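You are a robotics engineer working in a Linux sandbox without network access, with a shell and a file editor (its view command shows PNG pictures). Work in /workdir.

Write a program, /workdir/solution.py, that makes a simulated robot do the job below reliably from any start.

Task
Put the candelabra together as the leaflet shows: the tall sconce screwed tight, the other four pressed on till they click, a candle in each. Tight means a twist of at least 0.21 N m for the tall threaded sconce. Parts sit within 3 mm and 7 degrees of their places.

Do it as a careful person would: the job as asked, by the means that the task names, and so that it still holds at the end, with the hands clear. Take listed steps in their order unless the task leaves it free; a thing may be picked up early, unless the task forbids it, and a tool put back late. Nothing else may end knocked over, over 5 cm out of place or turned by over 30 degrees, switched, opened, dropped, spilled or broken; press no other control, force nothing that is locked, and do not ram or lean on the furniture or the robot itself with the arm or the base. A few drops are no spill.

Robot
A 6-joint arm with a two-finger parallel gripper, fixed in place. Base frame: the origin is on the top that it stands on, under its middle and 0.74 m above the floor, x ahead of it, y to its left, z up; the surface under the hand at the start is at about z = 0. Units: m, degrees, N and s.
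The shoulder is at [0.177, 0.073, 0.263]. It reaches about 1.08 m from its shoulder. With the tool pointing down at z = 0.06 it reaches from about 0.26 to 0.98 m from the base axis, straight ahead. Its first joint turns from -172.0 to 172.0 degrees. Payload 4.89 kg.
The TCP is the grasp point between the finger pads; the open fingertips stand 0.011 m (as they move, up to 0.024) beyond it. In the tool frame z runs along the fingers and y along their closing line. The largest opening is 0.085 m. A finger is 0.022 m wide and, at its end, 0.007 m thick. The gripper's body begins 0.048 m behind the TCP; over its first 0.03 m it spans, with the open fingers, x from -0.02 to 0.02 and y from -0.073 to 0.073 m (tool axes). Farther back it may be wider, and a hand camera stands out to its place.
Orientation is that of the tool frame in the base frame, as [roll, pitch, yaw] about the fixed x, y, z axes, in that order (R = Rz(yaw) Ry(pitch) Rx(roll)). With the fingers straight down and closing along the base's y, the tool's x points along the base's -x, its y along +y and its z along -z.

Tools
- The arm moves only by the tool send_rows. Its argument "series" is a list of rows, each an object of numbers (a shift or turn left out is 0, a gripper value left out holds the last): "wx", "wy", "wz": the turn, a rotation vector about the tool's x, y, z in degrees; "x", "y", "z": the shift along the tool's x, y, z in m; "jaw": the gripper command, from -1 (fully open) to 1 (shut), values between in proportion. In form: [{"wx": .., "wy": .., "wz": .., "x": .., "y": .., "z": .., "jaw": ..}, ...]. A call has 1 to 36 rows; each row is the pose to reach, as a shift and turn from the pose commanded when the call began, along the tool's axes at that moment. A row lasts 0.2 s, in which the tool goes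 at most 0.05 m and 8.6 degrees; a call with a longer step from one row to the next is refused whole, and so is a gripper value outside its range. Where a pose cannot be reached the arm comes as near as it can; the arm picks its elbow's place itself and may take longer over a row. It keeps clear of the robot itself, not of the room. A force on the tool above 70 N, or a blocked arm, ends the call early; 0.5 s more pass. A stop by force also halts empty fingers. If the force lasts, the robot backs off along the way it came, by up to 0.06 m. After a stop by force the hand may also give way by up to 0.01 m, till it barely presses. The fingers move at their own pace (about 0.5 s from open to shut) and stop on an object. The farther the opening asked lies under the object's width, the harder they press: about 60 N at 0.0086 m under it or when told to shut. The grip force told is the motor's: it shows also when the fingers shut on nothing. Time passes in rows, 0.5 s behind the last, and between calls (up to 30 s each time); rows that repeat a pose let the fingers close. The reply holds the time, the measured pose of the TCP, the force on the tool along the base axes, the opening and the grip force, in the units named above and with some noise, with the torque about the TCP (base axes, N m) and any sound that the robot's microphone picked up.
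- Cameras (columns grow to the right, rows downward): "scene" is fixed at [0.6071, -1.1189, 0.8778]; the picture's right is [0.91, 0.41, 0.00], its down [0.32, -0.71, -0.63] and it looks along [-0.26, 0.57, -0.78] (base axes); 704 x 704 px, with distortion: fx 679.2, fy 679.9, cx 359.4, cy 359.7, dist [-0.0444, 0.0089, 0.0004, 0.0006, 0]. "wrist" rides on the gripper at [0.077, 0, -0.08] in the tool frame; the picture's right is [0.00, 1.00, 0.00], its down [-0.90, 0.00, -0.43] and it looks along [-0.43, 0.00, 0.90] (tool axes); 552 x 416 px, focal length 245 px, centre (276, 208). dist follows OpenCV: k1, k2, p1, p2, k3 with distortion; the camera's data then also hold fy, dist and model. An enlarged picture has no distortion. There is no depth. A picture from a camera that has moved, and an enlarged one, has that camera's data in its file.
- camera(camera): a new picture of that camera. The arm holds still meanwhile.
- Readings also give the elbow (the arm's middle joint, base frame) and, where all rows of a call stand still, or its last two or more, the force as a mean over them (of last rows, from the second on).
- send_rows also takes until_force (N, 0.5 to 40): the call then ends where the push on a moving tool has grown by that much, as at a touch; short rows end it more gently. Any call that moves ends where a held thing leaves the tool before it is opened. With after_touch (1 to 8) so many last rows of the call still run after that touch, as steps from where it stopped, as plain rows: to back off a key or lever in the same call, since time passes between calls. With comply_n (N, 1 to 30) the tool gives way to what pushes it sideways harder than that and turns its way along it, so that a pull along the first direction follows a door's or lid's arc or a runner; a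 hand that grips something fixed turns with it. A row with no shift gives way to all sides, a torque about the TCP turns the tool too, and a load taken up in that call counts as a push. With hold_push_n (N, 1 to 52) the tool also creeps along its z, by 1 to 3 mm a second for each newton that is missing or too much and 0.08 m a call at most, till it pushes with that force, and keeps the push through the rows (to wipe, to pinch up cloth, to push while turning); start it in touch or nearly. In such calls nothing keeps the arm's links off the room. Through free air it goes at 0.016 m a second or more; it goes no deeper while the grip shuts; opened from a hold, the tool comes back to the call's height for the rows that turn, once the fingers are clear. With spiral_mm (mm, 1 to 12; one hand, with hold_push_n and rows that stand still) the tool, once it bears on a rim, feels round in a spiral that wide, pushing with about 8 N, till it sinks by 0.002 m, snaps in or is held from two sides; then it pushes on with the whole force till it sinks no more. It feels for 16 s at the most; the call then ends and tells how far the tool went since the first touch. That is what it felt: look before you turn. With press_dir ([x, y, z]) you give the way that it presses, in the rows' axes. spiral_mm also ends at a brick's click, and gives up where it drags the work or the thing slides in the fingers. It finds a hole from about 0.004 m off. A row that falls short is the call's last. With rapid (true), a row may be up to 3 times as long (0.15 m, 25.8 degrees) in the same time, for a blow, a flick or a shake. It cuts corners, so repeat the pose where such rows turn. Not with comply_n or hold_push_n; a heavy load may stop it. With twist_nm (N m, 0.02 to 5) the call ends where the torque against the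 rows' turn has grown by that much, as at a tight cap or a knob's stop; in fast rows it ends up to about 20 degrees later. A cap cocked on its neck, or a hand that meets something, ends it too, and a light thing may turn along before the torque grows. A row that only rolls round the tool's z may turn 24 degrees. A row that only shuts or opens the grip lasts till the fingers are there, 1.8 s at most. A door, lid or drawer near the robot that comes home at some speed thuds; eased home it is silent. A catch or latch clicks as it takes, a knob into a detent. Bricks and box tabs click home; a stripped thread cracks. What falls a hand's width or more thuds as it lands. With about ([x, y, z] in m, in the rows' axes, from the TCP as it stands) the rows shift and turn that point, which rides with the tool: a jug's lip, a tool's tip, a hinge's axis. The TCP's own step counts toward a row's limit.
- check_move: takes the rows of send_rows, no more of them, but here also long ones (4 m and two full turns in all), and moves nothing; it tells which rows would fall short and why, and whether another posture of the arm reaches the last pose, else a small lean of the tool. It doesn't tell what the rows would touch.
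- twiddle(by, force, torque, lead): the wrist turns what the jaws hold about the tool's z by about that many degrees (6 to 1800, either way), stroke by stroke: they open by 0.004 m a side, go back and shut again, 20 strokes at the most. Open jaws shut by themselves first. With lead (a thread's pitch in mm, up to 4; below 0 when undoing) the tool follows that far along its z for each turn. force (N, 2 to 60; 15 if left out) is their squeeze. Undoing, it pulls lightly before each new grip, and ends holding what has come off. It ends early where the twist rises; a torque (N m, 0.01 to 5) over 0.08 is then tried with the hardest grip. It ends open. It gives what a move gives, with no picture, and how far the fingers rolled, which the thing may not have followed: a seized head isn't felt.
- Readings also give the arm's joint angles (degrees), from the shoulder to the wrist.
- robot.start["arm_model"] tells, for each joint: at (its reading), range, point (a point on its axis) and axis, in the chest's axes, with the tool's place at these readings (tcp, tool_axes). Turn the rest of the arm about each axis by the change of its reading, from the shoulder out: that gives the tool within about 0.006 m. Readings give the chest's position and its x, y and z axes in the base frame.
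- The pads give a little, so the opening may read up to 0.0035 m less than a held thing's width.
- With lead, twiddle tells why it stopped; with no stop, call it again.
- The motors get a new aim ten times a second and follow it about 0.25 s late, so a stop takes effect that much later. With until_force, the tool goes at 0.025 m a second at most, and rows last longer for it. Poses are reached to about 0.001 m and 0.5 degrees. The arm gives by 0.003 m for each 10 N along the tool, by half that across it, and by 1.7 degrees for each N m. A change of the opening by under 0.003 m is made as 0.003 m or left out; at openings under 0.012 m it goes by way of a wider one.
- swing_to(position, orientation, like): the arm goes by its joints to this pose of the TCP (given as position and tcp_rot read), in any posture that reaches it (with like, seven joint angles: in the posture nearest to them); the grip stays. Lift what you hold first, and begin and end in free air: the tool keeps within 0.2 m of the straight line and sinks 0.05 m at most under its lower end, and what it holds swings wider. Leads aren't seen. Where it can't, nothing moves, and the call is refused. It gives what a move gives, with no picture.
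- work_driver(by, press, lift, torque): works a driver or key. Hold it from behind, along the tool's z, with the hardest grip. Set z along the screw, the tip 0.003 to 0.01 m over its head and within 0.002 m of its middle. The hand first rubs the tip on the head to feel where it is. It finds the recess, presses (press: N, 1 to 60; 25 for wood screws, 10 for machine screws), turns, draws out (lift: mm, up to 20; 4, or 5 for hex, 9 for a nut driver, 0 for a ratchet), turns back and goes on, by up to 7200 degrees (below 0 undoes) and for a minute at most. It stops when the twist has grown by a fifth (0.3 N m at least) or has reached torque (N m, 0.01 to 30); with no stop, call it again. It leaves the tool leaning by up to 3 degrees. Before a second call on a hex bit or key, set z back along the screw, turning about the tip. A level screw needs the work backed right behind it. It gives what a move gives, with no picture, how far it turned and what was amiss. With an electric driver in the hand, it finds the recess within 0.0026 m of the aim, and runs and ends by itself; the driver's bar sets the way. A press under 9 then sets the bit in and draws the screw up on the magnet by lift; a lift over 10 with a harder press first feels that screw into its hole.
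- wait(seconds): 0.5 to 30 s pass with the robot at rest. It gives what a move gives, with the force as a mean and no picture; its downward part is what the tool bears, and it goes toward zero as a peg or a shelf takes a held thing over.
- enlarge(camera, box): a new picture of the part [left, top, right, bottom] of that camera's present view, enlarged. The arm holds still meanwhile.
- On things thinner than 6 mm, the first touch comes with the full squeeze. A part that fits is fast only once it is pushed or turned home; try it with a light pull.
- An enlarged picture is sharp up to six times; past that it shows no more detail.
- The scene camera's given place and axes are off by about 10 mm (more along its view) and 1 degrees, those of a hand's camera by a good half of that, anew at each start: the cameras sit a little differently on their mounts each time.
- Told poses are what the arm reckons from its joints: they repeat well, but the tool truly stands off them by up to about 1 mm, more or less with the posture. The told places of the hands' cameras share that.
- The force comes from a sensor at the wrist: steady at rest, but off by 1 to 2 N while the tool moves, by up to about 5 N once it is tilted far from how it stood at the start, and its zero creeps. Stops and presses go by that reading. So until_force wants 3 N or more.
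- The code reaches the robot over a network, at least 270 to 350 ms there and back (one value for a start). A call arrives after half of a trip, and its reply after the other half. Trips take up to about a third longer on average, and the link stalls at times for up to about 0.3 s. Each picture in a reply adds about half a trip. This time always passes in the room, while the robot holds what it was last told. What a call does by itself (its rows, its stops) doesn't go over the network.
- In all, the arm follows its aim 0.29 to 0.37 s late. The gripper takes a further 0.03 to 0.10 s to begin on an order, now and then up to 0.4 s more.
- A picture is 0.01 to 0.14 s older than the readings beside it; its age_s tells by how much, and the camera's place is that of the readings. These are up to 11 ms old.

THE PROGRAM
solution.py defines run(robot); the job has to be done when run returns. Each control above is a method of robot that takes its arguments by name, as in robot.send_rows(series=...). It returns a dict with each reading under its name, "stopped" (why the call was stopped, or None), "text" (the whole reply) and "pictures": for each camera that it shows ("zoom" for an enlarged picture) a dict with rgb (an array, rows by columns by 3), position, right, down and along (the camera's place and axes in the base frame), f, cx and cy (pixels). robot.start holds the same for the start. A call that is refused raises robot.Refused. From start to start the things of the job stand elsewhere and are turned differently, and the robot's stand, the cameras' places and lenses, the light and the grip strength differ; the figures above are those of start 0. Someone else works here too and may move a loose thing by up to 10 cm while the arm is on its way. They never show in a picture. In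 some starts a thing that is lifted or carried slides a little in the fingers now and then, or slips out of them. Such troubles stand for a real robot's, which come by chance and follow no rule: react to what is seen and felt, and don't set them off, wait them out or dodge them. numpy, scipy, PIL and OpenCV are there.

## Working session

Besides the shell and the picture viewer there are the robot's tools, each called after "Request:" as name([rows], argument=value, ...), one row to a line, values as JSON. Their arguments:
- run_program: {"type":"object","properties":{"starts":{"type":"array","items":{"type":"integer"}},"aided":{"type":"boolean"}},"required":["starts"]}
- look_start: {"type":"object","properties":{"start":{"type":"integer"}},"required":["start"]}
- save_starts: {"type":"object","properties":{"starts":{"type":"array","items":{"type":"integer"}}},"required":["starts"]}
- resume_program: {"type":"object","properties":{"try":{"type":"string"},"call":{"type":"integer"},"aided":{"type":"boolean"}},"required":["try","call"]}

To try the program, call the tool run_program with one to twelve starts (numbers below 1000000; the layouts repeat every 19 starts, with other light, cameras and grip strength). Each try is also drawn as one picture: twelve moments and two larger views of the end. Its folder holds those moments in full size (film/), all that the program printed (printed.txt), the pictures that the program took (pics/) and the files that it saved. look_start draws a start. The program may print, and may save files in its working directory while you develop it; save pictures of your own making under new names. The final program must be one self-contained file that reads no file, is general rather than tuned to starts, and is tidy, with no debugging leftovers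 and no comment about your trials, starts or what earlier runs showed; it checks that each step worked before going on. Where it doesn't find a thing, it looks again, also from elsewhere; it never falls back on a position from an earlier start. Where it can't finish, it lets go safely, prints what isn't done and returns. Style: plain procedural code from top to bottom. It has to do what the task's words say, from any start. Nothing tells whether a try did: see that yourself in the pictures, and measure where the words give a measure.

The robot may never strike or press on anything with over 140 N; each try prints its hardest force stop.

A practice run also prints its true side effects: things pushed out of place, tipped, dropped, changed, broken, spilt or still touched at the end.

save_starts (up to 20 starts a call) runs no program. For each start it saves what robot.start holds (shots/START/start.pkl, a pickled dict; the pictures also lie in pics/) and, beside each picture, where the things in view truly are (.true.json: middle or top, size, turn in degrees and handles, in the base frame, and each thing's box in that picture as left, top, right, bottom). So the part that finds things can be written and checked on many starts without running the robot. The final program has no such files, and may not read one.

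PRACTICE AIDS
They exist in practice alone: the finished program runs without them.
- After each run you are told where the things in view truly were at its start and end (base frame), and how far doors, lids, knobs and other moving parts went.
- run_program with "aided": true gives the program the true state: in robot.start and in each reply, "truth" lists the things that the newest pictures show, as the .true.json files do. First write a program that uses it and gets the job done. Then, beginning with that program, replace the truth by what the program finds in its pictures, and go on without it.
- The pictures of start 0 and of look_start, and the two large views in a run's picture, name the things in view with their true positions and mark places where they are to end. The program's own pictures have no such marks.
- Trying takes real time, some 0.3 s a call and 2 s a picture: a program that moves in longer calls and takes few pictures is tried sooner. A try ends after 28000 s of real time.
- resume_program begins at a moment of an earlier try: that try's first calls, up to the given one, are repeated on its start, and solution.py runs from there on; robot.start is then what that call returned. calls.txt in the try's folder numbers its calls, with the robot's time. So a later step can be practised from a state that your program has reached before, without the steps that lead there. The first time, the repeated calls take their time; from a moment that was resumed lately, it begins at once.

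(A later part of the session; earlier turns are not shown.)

```bash
cd /workdir; kill 6759; cat src/c_*.py src/d_*.py src/e_*.py
```

```text
# ---------------------------------------------------------------- pictures

ANY_TILT = (0, -15, 15, -30, 30, -45, 45)


def hand_kind(width):
    solids = finger_solids(width) + BODY_SOLIDS[:1]
    bodies = [cuboid(a, b, z - c, z + c, x, y) for x, y, z, a, b, c, _ in np.array(solids) / MM]
    return Record(mesh=make_mesh(*bodies), solids=solids)


def make_view(job, picture, target):
    """A wrist picture of a target, with its camera's told pose and the hand as it stood."""
    tool = tool_pose(job)
    told = pose(picture['position'], rotvec_of(np.c_[picture['right'], picture['down'], picture['along']]))
    job.told_offsets.append((told - tool @ CAMERA)[:3, 3])
    told[:3, 3] -= np.median(job.told_offsets, 0)
    return Record(rgb=picture['rgb'], told=told, hand=Record(kind=hand_kind(job.reading['width']), T=tool),
                  target=target, f=picture['f'], centre=np.array([picture['cx'], picture['cy']]) - 0.5,
                  smooth=cv2.GaussianBlur(picture['rgb'].astype(np.float32), (0, 0), 0.9))


def project(view, camera, points):
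    local = apply(inverse(camera), points)
    return local[..., :2] / np.maximum(local[..., 2:], 0.005) * view.f + view.centre


def photograph(job, target, radius):
    """An enlarged wrist picture of a ball round the target."""
    lens = job.robot.start['pictures']['wrist']
    height, width = lens['rgb'].shape[:2]
    x, y, z = apply(inverse(tool_pose(job) @ CAMERA @ job.mount), target)[0]
    half = np.array([width / height, 1]) * np.clip(lens['f'] * radius * norm([x, y, z]) / z ** 2, height / 12, height / 2)
    middle = np.clip([lens['cx'] + lens['f'] * x / z, lens['cy'] + lens['f'] * y / z], half, [width, height] - half)
    reply = job.robot.enlarge(camera='wrist', box=[int(round(edge)) for edge in (*(middle - half), *(middle + half))])
    return make_view(job, reply['pictures']['zoom'], target)


def blocked_sight(job, poses, target, margin):
    """A cost for each tool pose at which a thing or the arm comes near the line from camera to target."""
    others = [thing for thing in obstacles(job)
              if thing.kind in (STAND, LEAFLET) or distance_to([thing], target[None])[0] > 8 * MM]
    line = target + ((poses @ CAMERA)[:, None, :3, 3] - target) * np.linspace(0.1, 0.9, 30)[:, None]
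    upper_arm = apply(arm_frames(np.nan_to_num(joints_for(poses)))[0], np.linspace([0, 0.138, 0], [0, 0.138, UPPER_ARM], 8))
    gap = np.minimum(distance_to(others, line), norm(line[:, :, None] - upper_arm[:, None]).min(2) - 0.07)
    return 150 * np.maximum(0, margin - gap.min(1))


def look_at(job, target, radius, distance=None, unlike=(), tilts=ANY_TILT):
    """Bring the camera to where it sees a ball round the target, from another side than the given views."""
    distance = distance or max(0.19, radius / 0.36)
    off_axis = np.clip(np.radians(30) - np.arctan(radius / distance), np.radians(16), np.radians(20))
    aim = CAMERA[:3, 3] + distance * np.array([-np.sin(off_axis), 0, np.cos(off_axis)])
    yaw, tilt, extra = grid(np.arange(0, 360, 20), tilts, (0, 0.05, 0.12))
    poses = pose(target) @ turn('z', yaw) @ turn('y', 180 + tilt) @ pose(-aim) @ shift(z=-extra)
    eyes, q = (poses @ CAMERA)[:, :3, 3], joints_for(poses)
    cost = effort(job, q, 1) + np.abs(tilt) / 20 + 20 * extra
    for view in unlike:
        cost += np.maximum(0, 32 - angle_between(eyes - target, view.told[:3, 3] - target)) / 4
    cost += blocked_sight(job, poses, target, min(radius, 0.03))
    cost[~in_reach(q)] = np.inf
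    order = np.argsort(cost)[:np.isfinite(cost).sum()]
    for batch in np.array_split(order, len(order) // 20 + 1):
        clear = clearance(obstacles(job), poses[batch], job.reading['width'], held_points(job)) > 0.022
        for k in batch[clear][:3]:
            if travel(job, poses[k]):
                return photograph(job, target, radius)
    return None


# ---------------------------------------------------------------- measuring

def hidden(mesh, eye, points):
    """Which points the mesh hides from the eye, all in the mesh's frame."""
    rays, centre = points - eye, mesh.middle - eye
    near = norm(np.cross(rays, centre)) < mesh.radius * norm(rays)
    if near.any():
        quads = mesh.quads - eye
        offset = dot(quads[:, 0], mesh.normals)
        front, rays = offset < 0, rays[near]
        hit = (rays @ mesh.normals[front].T) * (1 - 0.6 * MM / norm(rays))[:, None] < offset[front]
        for k in range(4):
            hit &= rays @ np.cross(quads[front, k], quads[front, (k + 1) % 4]).T <= 1e-12
        near[near] = hit.any(1)
    return near


def in_picture(view, pixels, border=0):
    return ((pixels > border) & (pixels < np.array(view.rgb.shape[1::-1]) - 1 - border)).all(-1)


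def outline(view, camera, mesh, T, blockers):
    """Points on a mesh's edges in sight, their pixels, the edges' directions, and the share in sight."""
    eye = camera[:3, 3]
    local_eye = apply(inverse(T), eye)[0]
    front = (dot(local_eye - mesh.quads[:, 0], mesh.normals) > 0)[mesh.faces]
    ends = apply(T, mesh.ends[(front[:, 0] != front[:, 1]) | (front[:, 0] & mesh.sharp)])
    steps = np.diff(project(view, camera, ends), axis=1)[:, 0]
    run = np.r_[0, np.cumsum(norm(steps) + 1e-9)]
    at = np.interp(np.arange(0.5, run[-1], max(4, run[-1] / 1000)), run, np.arange(len(run)))
    k = at.astype(int)
    points = ends[k, 0] + (at - k)[:, None] * (ends[k, 1] - ends[k, 0])
    pixels = project(view, camera, points)
    own = ~hidden(mesh, local_eye, apply(inverse(T), points))
    seen = own & in_picture(view, pixels, 4)
    for other in [view.hand, *blockers]:
        into = inverse(other.T)
        seen[seen] = ~hidden(other.kind.mesh, apply(into, eye)[0], apply(into, points[seen]))
    along = steps[k[seen]]
    return points[seen], pixels[seen], along / norm(along)[:, None], seen.sum() / max(own.sum(), 1)


def edges_across(view, pixels, along, reach):
    """Where the picture has edges on lines across an outline, and how distinct they are."""
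    across, t = along[:, ::-1] * [1, -1], np.arange(-reach - 2, reach + 3.0)
    profile = 0
    for side in (-2, 0, 2):
        at = ((pixels + side * along)[:, None] + t[:, None] * across[:, None]).astype(np.float32)
        profile += cv2.remap(view.smooth, at, None, cv2.INTER_LINEAR, borderMode=cv2.BORDER_REPLICATE) / 3
    slope = norm((profile[:, 2:] - profile[:, :-2]) / (profile.mean(1, keepdims=True) + 25))
    left, middle, right = slope[:, :-2], slope[:, 1:-1], slope[:, 2:]
    peak = (middle > left) & (middle >= right)
    offsets = t[2:-2] + peak * 0.5 * (left - right) / np.minimum(left - 2 * middle + right, -1e-9)
    return across, offsets, peak * middle ** 2 / (middle ** 2 + 0.1 ** 2)


def fit(job, thing, views, doubt, scales=(2, 1, 0.5, 0.3), others=None, mount_doubt=1e-9):
    """Fit a thing's pose (and perhaps the camera's mount) to the edges in the views.

    The doubt is the spread of the present pose: sideways and in height (mm), in tilt and in heading
    (degrees). Edges are sought at each of the scales (mm) in turn. The answer holds the new pose, the
    share of its outline that lies on edges, and the share that is in sight.
    """
    others = [other for other in job.things if other is not thing] if others is None else others
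    spread = np.repeat([*np.multiply(doubt[:2], MM), *np.radians(doubt[2:]), mount_doubt, 2 * mount_doubt],
                       [2, 1, 2, 1, 3, 3])
    middle, state = middle_of(thing), np.zeros(12)
    T, mount, match, sight = thing.T, job.mount, [[0.0]], []
    for scale in scales:
        terms, sight = [], []
        for view in views:
            camera = view.told @ mount
            points, pixels, along, share = outline(view, camera, thing.kind.mesh, T, others)
            sight.append(share)
            if len(points) < 8:
                continue
            seen, lever = apply(inverse(camera), points), points - middle - state[:3]
            zoom = view.f / seen[:, 2:]
            reach = int(np.clip(3 * scale * MM * np.median(zoom), 4, 60))
            across, offsets, strength = edges_across(view, pixels, along, reach)
            pull = np.c_[across, -dot(across, seen[:, :2]) / seen[:, 2]] * zoom
            push = pull @ camera[:3, :3].T
            slopes = np.c_[push, np.cross(lever, push), -pull, -np.cross(seen, pull)]
            terms.append((slopes, offsets + (slopes @ state)[:, None], strength, np.maximum(scale * MM * zoom, 0.8)))
        for _ in range(5 if terms else 0):
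            normal, wanted, match = np.diag(spread ** -2.0), np.zeros(12), []
            for slopes, offsets, strength, width in terms:
                odds = strength * np.exp(-0.5 * ((offsets - (slopes @ state)[:, None]) / width) ** 2)
                weight = 0.1 / (odds.sum(1) + 0.15) / width[:, 0] ** 2
                normal += slopes.T @ (slopes * (weight * odds.sum(1))[:, None])
                wanted += slopes.T @ (weight * dot(odds, offsets))
                match.append(odds.max(1))
            state = np.linalg.solve(normal, wanted)
        T = pose(middle + state[:3], state[3:6]) @ pose(-middle) @ thing.T
        mount = job.mount @ pose(state[6:9], state[9:])
    return Record(kind=thing.kind, T=T, mount=mount, match=np.concatenate(match).mean(), sight=np.mean(sight))


# ---------------------------------------------------------------- finding

FELT = np.array([120.0, 136.0, 153.0])


def colour_masks(job, view):
    """Which pixels show which material, once the picture is balanced on the felt."""
    rgb = view.smooth * job.balance
    red, yellow = np.moveaxis(-np.diff(np.log(rgb + 4)), 2, 0)
    grey, light = (np.abs(red - 0.045) < 0.1) & (np.abs(yellow - 0.055) < 0.115), rgb.max(2) > 140
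    brass = (red > -0.06) & (yellow > 1.5 * red + 0.22)
    wax = (red > 0.55) & (yellow < red - 0.3)
    timber = ~brass & ~wax & (yellow > 0.2) & (yellow > 0.9 * red)
    felt, oak = (red < -0.055) & (yellow < -0.04), timber & (red > 0.275)
    return {'felt': felt, 'iron': grey & ~light, 'paper': grey & light, 'brass': brass, 'wax': wax, 'oak': oak,
            'bare': felt | timber & ~oak}


def cast(eye, points, height):
    """Where the lines from the eye through the points meet a level plane."""
    rays = points - eye
    return eye + rays * (height - eye[2]) / np.minimum(rays[..., 2:], -1e-6)


def paint(shape, outlines):
    canvas = np.zeros(shape, np.uint8)
    for pixels in outlines:
        cv2.fillConvexPoly(canvas, cv2.convexHull(np.int32(8 * np.clip(pixels, -20000, 20000))), 1, cv2.LINE_8, 3)
    return canvas


def silhouette(job, view, thing, skipped=0):
    camera = view.told @ job.mount
    bands = [apply(thing.T, band) for band in thing.kind.mesh.bands[skipped:]]
    return paint(view.rgb.shape[:2], [project(view, camera, band) for band in bands
                                      if ((band - camera[:3, 3]) @ camera[:3, 2] > 0.01).any()])


def covered(job, view, colour, besides=None):
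    """The pixels taken up by the hand and the known things, save flats on which this colour stands out."""
    flats = {BOARD: 3 if colour in ('oak', 'brass') else 6, FOOT: 0 if colour == 'iron' else 4}
    return np.max([silhouette(job, view, thing, flats.get(thing.kind, 0))
                   for thing in [view.hand, *job.things] if thing is not besides], 0)


def top_under(job, points):
    """The height of the table, the felt or the rack under the points."""
    height = np.zeros(points.shape[:-1])
    for board in things_of(job, BOARD):
        local = (points - board.T[:3, 3]) @ board.T[:3, :3]
        for solid in BOARD.solids[:2]:
            height = np.where((np.abs(local - solid[:3]) < solid[3:6])[..., :2].all(-1), solid[2] + solid[5], height)
    return height


def rest_poses(kind, tilt, headings):
    """Poses of a kind at rest on a level top, its middle over the origin."""
    T = turn('y', tilt) @ pose(-kind.mesh.middle)
    return turn('z', headings) @ shift(z=-apply(T, kind.mesh.corners)[:, 2].min()) @ T


def guesses(job, view, kind, evidence, near):
    """For each way to rest, the pose near a point's line of sight whose outline best takes in the evidence.

    Poses that have a heading come twice, since the outline may be much the same turned end for end.
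    """
    camera = view.told @ job.mount
    eye, mesh = camera[:3, 3], kind.mesh
    cell = max(1.2 * MM, mesh.radius / 50)
    half = int(1.5 * mesh.radius / cell) + 4
    wide = half + int(mesh.radius / cell)
    x, y = np.meshgrid(*[np.arange(-wide, wide + 1) * cell] * 2)
    best = []
    for tilt in kind.rests:
        step = 360 if mesh.round and tilt % 180 == 0 else min(15, np.degrees(0.012 / mesh.radius))
        headings = np.arange(0, 360, step)
        rests = rest_poses(kind, tilt, headings)
        rise = apply(rests[0], mesh.middle)[0, 2]
        centre = cast(eye, near, rise + top_under(job, cast(eye, near, rise)))
        pixels = project(view, camera, centre + np.dstack([x, y, 0 * x])).astype(np.float32)
        chart = cv2.remap(evidence, pixels, None, cv2.INTER_LINEAR)
        found = []
        for T in pose(centre - rise * UP) @ rests:
            shadows = [(cast(eye, apply(T, band), centre[2]) - centre)[:, :2] / cell + half for band in mesh.bands]
            inside = paint((2 * half + 1,) * 2, shadows)
            around = cv2.dilate(inside, np.ones((7, 7), np.uint8)) - inside
            scores = (cv2.matchTemplate(chart, np.float32(inside / inside.sum()), cv2.TM_CCORR)
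                      - cv2.matchTemplate(np.maximum(chart, 0), np.float32(around / around.sum()), cv2.TM_CCORR))
            _, score, _, cells = cv2.minMaxLoc(scores)
            moved = centre + np.r_[(np.array(cells) + half - wide) * cell, 0]
            moved = cast(eye, moved, rise + top_under(job, moved))
            found.append(Record(kind=kind, T=pose(moved - centre) @ T, score=score))
        scores = np.array([guess.score for guess in found])
        about = np.cos(np.radians(headings - headings[scores.argmax()])) < 0
        best += [found[k] for k in {scores.argmax(), np.where(about, scores, scores - 9).argmax()}]
    return best


def identify(job, views, masks, kinds, near, unknown, others):
    """The thing of one of these kinds that best explains the views near a point, or None."""
    evidence = np.select([unknown > 0, masks[kinds[0].colour], masks['bare']], [0, 1, -1]).astype(np.float32)
    found = [guess for kind in kinds for guess in guesses(job, views[-1], kind, evidence, near)]
    top, fits = max(guess.score for guess in found), []
    for guess in found:
        if guess.score > max(0.3, top - 0.2):
            size = max(1, guess.kind.mesh.radius / 0.08)
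            doubt = (4 * size, 3, 6, 8) if guess.kind in PARTS else (30, 1, 0.1, 3)
            fits.append(fit(job, guess, views, doubt, size * np.array([3, 1.5, 0.8, 0.5]), others))
            fits[-1].score = guess.score
    best = max(fits, key=lambda found: found.match + found.score, default=None)
    return best if best and best.match > 0.42 else None


def in_work_area(job, point):
    return norm((point - SHOULDER)[:2]) < 1.25 and all(norm((point - board.T[:3, 3])[:2]) < 0.75
                                                       for board in things_of(job, BOARD))


def discover(job, view, masks, kinds):
    """Add the things of these kinds, all of one colour, that the view shows anew; tell where it only glimpses some."""
    camera, colour = view.told @ job.mount, kinds[0].colour
    per_metre = view.f * -camera[2, 2] / camera[2, 3]
    margin = cv2.getStructuringElement(cv2.MORPH_ELLIPSE, (2 * int(0.003 * per_metre) + 3,) * 2)
    unknown = cv2.dilate(covered(job, view, colour), margin)
    left = np.uint8(masks[colour]) & (1 - unknown)
    blobs, glimpses = cv2.connectedComponents(left)[1], []
    cut = np.isin(blobs, np.r_[blobs[0], blobs[-1], blobs[:, 0], blobs[:, -1]])
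    for _ in range(12):
        _, depth, _, seed = cv2.minMaxLoc(cv2.distanceTransform(np.pad(left, 1), cv2.DIST_L2, 3)[1:-1, 1:-1])
        if depth < 0.003 * per_metre:
            break
        near = apply(camera, np.r_[(seed - view.centre) / view.f, 1])[0]
        found = in_work_area(job, cast(camera[:3, 3], near, 0)) and identify(job, [view], masks, kinds, near, unknown, job.things)
        if found:
            unknown |= cv2.dilate(silhouette(job, view, found), margin)
            whole = not cut[seed[::-1]] or found.kind is BOARD or norm(middle_of(found) - view.target) < 0.07
            if not whole or found.sight < 0.55:
                glimpses.append(middle_of(found))
            elif all(norm(middle_of(thing) - middle_of(found)) > 0.018 for thing in job.things if thing.kind in kinds):
                add_thing(job, found.kind, found.T)
        left &= 1 - unknown
        cv2.circle(left, seed, int(2 * depth + 0.01 * per_metre), 0, -1)
    return glimpses
```

```bash
cd /workdir; cat src/f_*.py src/g_*.py
```

```text
def refresh(job, view):
    """Bring the model up to date with a view: drop the loose parts that are gone and add the new ones."""
    masks = colour_masks(job, view)
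    shapes = {thing: silhouette(job, view, thing) for thing in [view.hand, *job.things] if thing.kind is not BOARD}
    layers = np.sum(list(shapes.values()), 0)
    for part in loose_parts(job):
        shown = (shapes[part] > 0) & (layers == 1)
        in_view = in_picture(view, project(view, view.told @ job.mount, middle_of(part)), 15)[0]
        if in_view and shown.sum() > 0.5 * shapes[part].sum() and (
                masks['bare'][shown].mean() > max(0.5, 2 * masks[part.kind.colour][shown].mean())):
            job.things.remove(part)
    return [glimpse for colour in ('iron', 'wax', 'brass', 'oak')
            for glimpse in discover(job, view, masks, [kind for kind in PARTS if kind.colour == colour])]


def study(job, views):
    """Bring the model up to date with views, and with a further one of each thing that they only glimpse."""
    for glimpse in [glimpse for view in views if view for glimpse in refresh(job, view)]:
        if all(norm(middle_of(thing) - glimpse) > thing.kind.mesh.radius for thing in job.things if thing.kind in PARTS):
            view = look_at(job, glimpse, 0.2, 0.5)
            if view:
                refresh(job, view)


def look_around(job, aim):
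    study(job, [look_at(job, aim, 0.2, 0.5)])


def close_views(job, target, radius, tilt_choices, distance=None):
    views = []
    for tilts in tilt_choices:
        view = look_at(job, target, radius, distance, views, tilts)
        views += [view] if view else []
    return views


def locate(job, part, least_match=0.45):
    """Measure a loose part from close by, and tell whether it is there; it may prove to be of another kind."""
    kind, target = part.kind, middle_of(part)
    views = close_views(job, target, kind.mesh.radius + 0.012, [ANY_TILT] * 2)
    if not views:
        return False
    view, others = views[-1], obstacles(job, part)
    found = identify(job, views, colour_masks(job, view), [other for other in PARTS if other.colour == kind.colour],
                     target, covered(job, view, kind.colour, part), others)
    fits = [fit(job, part, views, (4, 3, 6, 8), (3, 1.5, 0.8, 0.5), others)] + [found] * bool(found)
    for guess in list(fits) if max(found.match for found in fits) < 0.75 else ():
        middle, level = middle_of(guess), levelled(guess.T)[:3, 1]
        ray = (view.told[:3, 3] - middle) / norm(view.told[:3, 3] - middle)
        for nearer, tipped in zip(*grid([-0.006, 0.004, 0.014], np.radians([-15, 0, 15]))):
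            nudged = pose(middle + nearer * ray, tipped * level) @ pose(-middle) @ guess.T
            fits.append(fit(job, Record(kind=guess.kind, T=nudged), views, (6, 6, 10, 10), (3, 1.5, 0.8, 0.5), others))
    best = max(fits, key=lambda found: found.match)
    note(job, 'locate', best, views, len(fits))  # dev
    if best.match < least_match or best.sight < 0.4:
        return False
    part.kind, part.T, part.match = best.kind, best.T, best.match
    level_bar = not part.kind.mesh.round and abs(part.T[2, 0]) < 0.02
    if tilt_of(part.T) < (8 if level_bar else 2.5):
        part.T = squared(part.T @ pose(kind.mesh.middle), pose(), 1) @ pose(-kind.mesh.middle)
    corners = apply(part.T, part.kind.mesh.corners)
    gap = (corners[:, 2] - top_under(job, corners)).min()
    if abs(gap) < 4 * MM:
        part.T = shift(z=-gap) @ part.T
        part.T = fit(job, part, views, (2, 0.01, 0.01, 2), (1.5, 0.8, 0.5), others).T
    for double in loose_parts(job):
        if double is not part and distance_to([part], middle_of(double)[None])[0] < 1 * MM:
            job.things.remove(double)
    note(job, 'rested', Record(kind=part.kind, T=part.T, match=0, sight=0), views[:1], round(gap / MM, 1))  # dev
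    return True


def tile_aims(job, along=(-0.33, 0, 0.33), across=(0.03, -0.24)):
    """Points on and beside the board, row by row, from which all of it is seen."""
    rows = [[(x, y, 0) for x in along[::(-1) ** k]] for k, y in enumerate(across)]
    return list(apply(things_of(job, BOARD)[0].T, np.concatenate(rows)))


def find_part(job, kind):
    """A loose part of this kind, freshly measured; where none is known, look about and then farther out."""
    aims, checked = tile_aims(job) + tile_aims(job, (-0.55, -0.18, 0.18, 0.55), (-0.42, -0.1, 0.2)), []
    for _ in range(40):
        while job.lost_at:
            look_around(job, job.lost_at.pop())
        options = [part for part in loose_parts(job) if part.kind.colour == kind.colour and part not in checked]
        if options:
            tries = {part: sum(norm(middle_of(part) - spot) < 0.03 for spot in job.tried_at) for part in options}
            centre = (job.foot.T if job.foot else tool_pose(job))[:3, 3]
            part = min(options, key=lambda part: (part.kind is not kind, tries[part], norm(middle_of(part) - centre)))
            checked.append(part)
            job.tried_at.append(middle_of(part))
            if not (measure_foot(job, part) if part.kind is FOOT else locate(job, part, max(0.55 - 0.06 * tries[part], 0.42))):
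                forget(job, part)
            elif part.kind is kind:
                return part
        elif aims:
            look_around(job, aims.pop(0))
    raise RuntimeError(f'no {kind.name} was found')


def measure_foot(job, foot):
    """Measure the foot from all round and, while it is bare, with it the way the camera sits on the hand."""
    arms = [thing for thing in job.things if thing.parent is foot and not thing.kind.mesh.round]
    views = close_views(job, apply(foot.T, 0.04 * UP)[0], 0.095, [(0,)] * 4 + [(-25, 25)] * (0 if arms else 4), 0.25)
    for scales in ((5, 3, 2, 1.2, 0.7), (0.7, 0.5, 0.3)):
        found = fit(job, foot, views, (10, 10, 5, 0.01), scales, mount_doubt=1e-9 if arms else 0.005)
        if len(views) < 3 or found.match < 0.4:
            return False
        job.mount, foot.match = found.mount, found.match
        set_pose(job, foot, found.T)
        square = arms[0] if arms else Record(kind=POST, T=foot.T)
        best = max((fit(job, Record(kind=square.kind, T=square.T @ turn('z', heading)), views, (0.3, 0.3, 0.1, 8),
                        (2, 1, 0.5, 0.3), []) for heading in np.arange(-45, 45, 7.5)), key=lambda seen: seen.match)
        set_pose(job, foot, foot.T @ turn('z', np.degrees(rotvec_of(inverse(square.T) @ best.T)[2])))
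    if tilt_of(foot.T) < 1.5:
        set_pose(job, foot, squared(foot.T @ shift(z=0.06), pose(), 1) @ shift(z=-0.06))
    note(job, 'foot', Record(kind=FOOT, T=foot.T, match=found.match, sight=best.match), views, job.mount[:3, 3] / MM)  # dev
    return True


def follow_foot(job):
    """Measure the foot again, after finding it anew if it has been moved."""
    foot = job.foot
    for _ in range(3):
        view = look_at(job, middle_of(foot), 0.2, 0.5)
        found = view and identify(job, [view], colour_masks(job, view), [FOOT], middle_of(foot),
                                  silhouette(job, view, view.hand), [])
        if found:
            set_pose(job, foot, pose(middle_of(found) - middle_of(foot)) @ foot.T)
        if measure_foot(job, foot):
            return
    raise RuntimeError('the foot is not where it was')


# ---------------------------------------------------------------- the first look round

CELL, CHART_REACH = 0.01, 1.2
CHART = np.dstack([*np.meshgrid(*[np.arange(-CHART_REACH, CHART_REACH, CELL)] * 2), np.zeros((240, 240))])


def board_aims(job):
    """Where to look for the board: where the scene camera shows the most felt, then all round."""
    scene = job.robot.start['pictures']['scene']
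    felt = colour_masks(job, Record(smooth=cv2.GaussianBlur(scene['rgb'].astype(np.float32), (0, 0), 2)))['felt']
    count, _, stats, middles = cv2.connectedComponentsWithStats(np.uint8(felt))
    aims = list(apply(turn('z', np.array([0, -50, 50, -100, 100])), np.array([0.55, 0, 0]))[:, 0])
    if count > 1:
        x, y = (middles[1 + stats[1:, cv2.CC_STAT_AREA].argmax()] - [scene['cx'], scene['cy']]) / scene['f']
        ahead = scene['position'] + x * scene['right'] + y * scene['down'] + scene['along']
        aims.insert(0, cast(scene['position'], ahead, 0))
    return aims


def mask_at(job, view, mask, points):
    """A mask's values where the points appear, and whether they are in the picture and clear of the hand."""
    pixels = project(view, view.told @ job.mount, points)
    x, y = np.moveaxis(np.clip(np.rint(pixels), 0, np.array(mask.shape[::-1]) - 1).astype(int), -1, 0)
    return mask[y, x], in_picture(view, pixels) & (silhouette(job, view, view.hand)[y, x] == 0)


def leaflet_pose(job, board, views):
    """The place behind the board at which the leaflet's panel best covers the paper in the views."""
    x, y, heading = grid(np.arange(-0.25, 0.251, 0.01), np.arange(0.1, 0.301, 0.01), np.arange(-15, 16, 3))
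    poses = board.T @ shift(x, y) @ turn('z', heading) @ turn('x', -LEAFLET.lean)
    across, up = grid([-1.05, -0.95, -0.5, 0, 0.5, 0.95, 1.05], [-0.04, 0.04, 0.3, 0.5, 0.7, 0.96, 1.04])
    points = apply(poses, np.c_[across, 0 * up, up] * LEAFLET.mesh.corners.max(0))
    inside, score = (np.abs(across) < 1) & (np.abs(up - 0.5) < 0.5), 0
    for view in views:
        paper = cv2.morphologyEx(np.uint8(colour_masks(job, view)['paper']), cv2.MORPH_CLOSE, np.ones((9, 9)))
        paper, seen = mask_at(job, view, cv2.blur(np.float32(paper), (5, 5)), points)
        score += (seen * (paper - 0.3)) @ np.where(inside, 1, -1)
    return fit(job, Record(kind=LEAFLET, T=poses[score.argmax()]), views, (10, 0.5, 0.2, 2), (8, 4, 2, 1), []).T


def chart_table(job, board, views):
    """For each cell of the chart, how far it is to where the table is not seen to go on."""
    votes = 0
    for view in views:
        masks = colour_masks(job, view)
        parts = cv2.dilate(np.max([silhouette(job, view, thing) for thing in [board, *loose_parts(job)]], 0), np.ones((7, 7)))
        top, seen = mask_at(job, view, masks['bare'] | masks['oak'] | (parts > 0), CHART)
        votes += seen * np.where(top, 1.0, -0.5)
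    table = cv2.morphologyEx(np.uint8(votes > 0), cv2.MORPH_CLOSE, np.ones((5, 5)))
    return CELL * cv2.distanceTransform(table & (beyond_felt(board, CHART) < 0.26), cv2.DIST_L2, 5)


def beyond_felt(board, points):
    """How far points lie outside the felt's outline; negative inside."""
    return (np.abs((points - board.T[:3, 3]) @ board.T[:3, :2]) - BOARD.solids[0][3:5]).max(-1)


def survey(job):
    """Find the board, the leaflet and the parts from above, and chart the table."""
    job.things, start = [Record(kind=STAND, T=pose(), parent=None)], tool_pose(job)
    follow(job, straight_leg(start, drawn_in(shift(z=max(0.42 - start[2, 3], 0)) @ start)))
    for aim in board_aims(job):
        overview = look_at(job, aim, 0.6, 0.75)
        if overview:
            discover(job, overview, colour_masks(job, overview), [BOARD])
        if things_of(job, BOARD):
            break
    else:
        raise RuntimeError('the felt board was not found')
    board = things_of(job, BOARD)[0]
    felt = colour_masks(job, overview)['felt'] & (silhouette(job, overview, board) > 0)
    job.balance = FELT / np.median(overview.smooth[felt], 0)
    leaflet = add_thing(job, LEAFLET, leaflet_pose(job, board, [overview]))
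    tiles = [view for view in (look_at(job, aim, 0.2, 0.5) for aim in tile_aims(job)) if view]
    found = fit(job, board, [overview, *tiles], (30, 0.3, 0.05, 3), (15, 10, 6, 3, 2, 1), mount_doubt=0.008)
    board.T, job.mount = found.T, found.mount
    leaflet.T = leaflet_pose(job, board, [overview, *tiles])
    for hole in BOARD.holes:
        add_thing(job, CANDLE, board.T @ pose(hole))
    study(job, tiles)
    job.table_room = chart_table(job, board, [overview, *tiles])
    note(job, 'survey', found, [overview, *tiles], [(t.kind.name, (middle_of(t) / MM).round().tolist(), round(tilt_of(t.T))) for t in job.things])  # dev


# ---------------------------------------------------------------- choosing grips and places

PLAY = 8 * MM
APPROACH = 0.075
HOVER = 0.06
MOST_TILT = 62


@cache
def grips_for(kind, hold):
    """Tool poses in a part's frame that grip it by this hold, with a cost for each."""
    width, low, high = MM * np.array(hold[:3])
    offsets = MM * np.array([0, -7, 7, -14, 14] if kind.mesh.round else [0, -25, 25, -50, 50, -75, 75])
    offset, lean, depth = grid(offsets, np.arange(-180, 180, 7.5), (1, 0.6, 0.2))
    aside, along = (offset, 0) if kind.mesh.round else (0, offset)
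    pad = turn('y', 180 + lean) @ shift(aside, 0, depth * ((high - low) / 2 - 1.5 * MM))
    T = shift(along, 0, (low + high) / 2) @ turn('x', hold[3]) @ pad @ shift(z=-fingertip(width))
    way_in = shift(z=1) @ T[:, None] @ shift(z=-np.linspace(0, 0.03, 4))
    gap = distance_to([Record(kind=kind, T=shift(z=1))], apply(way_in, hand_points(width + PLAY)[0])).min((1, 2))
    sound = (gap > 0.5 * MM) & (np.abs(aside * np.cos(np.radians(lean))) < 7.5 * MM) & ((np.abs(aside) < 8 * MM) | (hold[3] == 0))
    cost = np.abs(along) / 0.025 + np.abs(aside) / 0.005 + np.abs(lean) / 90 + 1.5 * (1 - depth)
    return Record(T=T[sound], width=width, central=offset[sound] == 0, cost=cost[sound])


def room_for_hand(things, poses, width, rise, margin):
    """Which tool poses leave room for the hand: there, straight above and on the way out along the fingers."""
    good = np.ones(len(poses), bool)
    moves = [(0, 0), *[(0, back) for back in (APPROACH, 0.05, 0.03, 0.012)], *[(up, 0) for up in np.linspace(rise, 0.012, 4)]]
    for up, back in moves:
        at = shift(z=up) @ poses[good] @ shift(z=-back)
        good[good] = in_reach(joints_for(at)) & (clearance(things, at, width) > (margin if up or back else 0.8 * MM))
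    return good


def make_places(poses, cost=0.0, rise=0.03, final=False, onward=None):
    """Poses for a part, with the room it needs above them and the tool poses that must be able to take it on."""
    return Record(poses=poses, cost=cost, rise=rise, final=final, onward=onward)


def best_place(job, part, places, grip, width):
    """The best of the places for a part held by this grip, or None."""
    poses, others = places.poses @ grip, obstacles(job, part)
    q = joints_for(poses)
    cost = places.cost + effort(job, q, 0.2)
    if places.final:
        entry = places.poses[0, :3, 3] + part.kind.depth * MM * UP
        cost += blocked_sight(job, shift(z=places.rise) @ poses, entry, 0.02) + (part.kind is TALL_SCONCE) * q[:, 5]
    usable = np.flatnonzero(in_reach(q) & (tilt_of(poses) > 180 - MOST_TILT))
    order = usable[np.argsort(cost[usable])][:96]
    for margin in (5 * MM, 1 * MM):
        for batch in np.array_split(order, len(order) // 12 + 1):
            for k in batch[room_for_hand(others, poses[batch], width + PLAY, places.rise, margin)]:
                if places.onward is None or room_for_hand(others, places.onward[k], width + PLAY, 0.03, -0.01).any():
                    return places.poses[k]
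    return None


def plan_grip(job, part, places):
    """The best way to take a part so that the hand can also leave it at one of the places, or None."""
    kind, others = part.kind, obstacles(job, part)
    frames = (levelled(part.T) if kind.symmetry < 90 else part.T) @ turn('z', np.arange(0, 360, kind.symmetry))
    if not len(places.poses):
        return None
    for hold in kind.holds[:1] if places.final else kind.holds:
        grips, leads_on = grips_for(kind, hold), {}
        spins, ids = grid(range(len(frames)), range(len(grips.T)))
        poses = frames[spins] @ grips.T[ids]
        q, tilt = joints_for(poses), 180 - tilt_of(poses)
        end_tilt = 180 - tilt_of(places.poses[[0, -1], None] @ grips.T).max(0)[ids]
        cost = grips.cost[ids] + (tilt / 40) ** 2 + (end_tilt / 40) ** 2 + 4 * np.abs(poses[:, 2, 1]) + effort(job, q, 0.2)
        usable = in_reach(q) & (np.maximum(tilt, end_tilt) < MOST_TILT)
        if places.final:
            usable &= grips.central[ids] & (end_tilt < (48 if kind is CANDLE else 5))
        order = np.flatnonzero(usable)[np.argsort(cost[usable])]
        for play, margin in ((PLAY, 5 * MM), (PLAY, 1 * MM), (PLAY / 2, 1 * MM)):
            for batch in np.array_split(order, len(order) // 24 + 1):
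                for k in batch[room_for_hand(others, poses[batch], grips.width + play, 0.03, margin)]:
                    if ids[k] not in leads_on:
                        leads_on[ids[k]] = best_place(job, part, places, grips.T[ids[k]], grips.width) is not None
                    if leads_on[ids[k]]:
                        return Record(frame=frames[spins[k]], grip=grips.T[ids[k]], width=grips.width, play=play)
    return None


def look_up(chart, points):
    cells = np.clip(np.rint((points + CHART_REACH) / CELL).astype(int), 0, len(chart) - 1)
    return chart[cells[..., 1], cells[..., 0]]


def chart_gaps(things):
    """For each cell of the chart, how far it is to the nearest of the things, seen from above."""
    outlines = [(apply(thing.T, solid_points(solid, 0.03))[:, :2] + CHART_REACH) / CELL
                for thing in things for solid in thing.kind.solids[thing.kind is BOARD:]]
    return CELL * cv2.distanceTransform(1 - paint(CHART.shape[:2], outlines), cv2.DIST_L2, 5)


def table_spots(job, room):
    """Poses spread over the table and the felt, this far from the table's edge at least."""
    spots = CHART[::2, ::2][job.table_room[::2, ::2] > room]
    return pose(spots + top_under(job, spots)[:, None] * UP)


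def lies_flat(job, points):
    """Whether sets of points are wholly over the felt or wholly beside it."""
    beyond = beyond_felt(things_of(job, BOARD)[0], points)
    return (beyond.max(-1) < -3 * MM) | (beyond.min(-1) > 4 * MM)


def awkwardness(points):
    """A cost for points too near to the arm or too far from it for easy work."""
    return 10 * np.maximum(np.abs(norm((points - SHOULDER)[..., :2]) - 0.6) - 0.12, 0)


def rest_places(job, part, tilt):
    """Free flat places where a part can be set down at this tilt, clear of where the candelabra will be."""
    kind = part.kind
    poses = (table_spots(job, 0.1)[::2, None] @ rest_poses(kind, tilt, np.arange(0, 360, 15))).reshape(-1, 4, 4)
    corners = kind.mesh.corners
    points = apply(poses, corners[::len(corners) // 16 | 1] if kind.mesh.round else load_points(kind)[::7])
    gap = look_up(chart_gaps(obstacles(job, part)), points).min(1)
    if job.foot:
        gap = np.minimum(gap, norm((points - job.foot.T[:3, 3])[..., :2]).min(1) - 0.135)
    spot = poses[:, :3, 3]
    cost = 50 * np.maximum(0.1 - gap, 0) + awkwardness(spot) + norm(spot - middle_of(part)) + 0.2 * (top_under(job, spot) == 0)
    usable = lies_flat(job, points) & (gap > 0.03) & (look_up(job.table_room, points).min(1) > 0.05)
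    if not tilt:
        return make_places(poses[usable], cost[usable])
    onward = poses[:, None] @ pose(kind.mesh.middle) @ turn('y', 225 - tilt) @ shift(z=-0.02) @ turn('z', np.array([0, 180]))
    usable = np.tile(np.flatnonzero(usable & in_reach(joints_for(onward), 3).any(1)), 2)
    either_way = turn('z', np.repeat([0, 180], len(usable) // 2))
    return make_places(poses[usable] @ either_way, cost[usable], onward=onward[usable])


def seat_pose(seat):
    return seat.on.part.T @ seat.offset


def seat_places(seat):
    poses = seat_pose(seat) @ turn('z', np.arange(0, 360, seat.kind.symmetry))
    return make_places(poses, rise=seat.kind.depth * MM + HOVER, final=True)


def foot_place(job):
    """Where the foot should stand, its x along the long arm, and whether that is where it stands now.

    It has to stand flat to take the pressing, with every sconce in reach and the other things clear of
    the arms.
    """
    foot, gaps = job.foot, chart_gaps(obstacles(job, job.foot))
    poses = np.concatenate([foot.T @ turn('z', np.array([0, 90])),
                            (table_spots(job, 0.16)[:, None] @ turn('z', np.arange(0, 180, 15))).reshape(-1, 4, 4)])
    stays, spot = np.arange(len(poses)) < 2, poses[:, :3, 3]
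    sconces = apply(poses, MM * np.array([(0, 0, 0), (LONG_ARM.pin, 0, 0), (-LONG_ARM.pin, 0, 0),
                                          (0, SHORT_ARM.pin, 0), (0, -SHORT_ARM.pin, 0)]))
    gap = (look_up(gaps, sconces) - [0.075, 0.023, 0.023, 0.023, 0.023]).min(1)
    way = look_up(gaps, np.linspace(foot.T[:3, 3], spot, 12)).min(0)
    cost = (60 * np.maximum(0.09 - gap, 0) + awkwardness(sconces).max(1) + 4 * norm(spot - foot.T[:3, 3])
            + 4 * (way < min(0.085, look_up(gaps, foot.T[:3, 3]) - 0.005)) + (spot[:, 2] > foot.T[2, 3] + 6 * MM) - 3 * stays)
    rim = spot[:, None] + apply(turn('z', np.arange(0, 360, 15)), np.array([0.075, 0, 0]))[:, 0]
    usable = np.flatnonzero(lies_flat(job, rim) & (tilt_of(poses) < 1.5) & (gap > 0.025))
    upright = turn('z', np.arange(0, 360, 60)) @ turn('y', 180)
    for k in usable[np.argsort(cost[usable])][:200]:
        if all(room_for_hand(obstacles(job, foot), pose(sconce + 0.11 * UP) @ upright, 0.04, 0.2, 0.01).any()
               for sconce in sconces[k]):
            return poses[k], stays[k]
    raise RuntimeError('there is no room for the candelabra')
```

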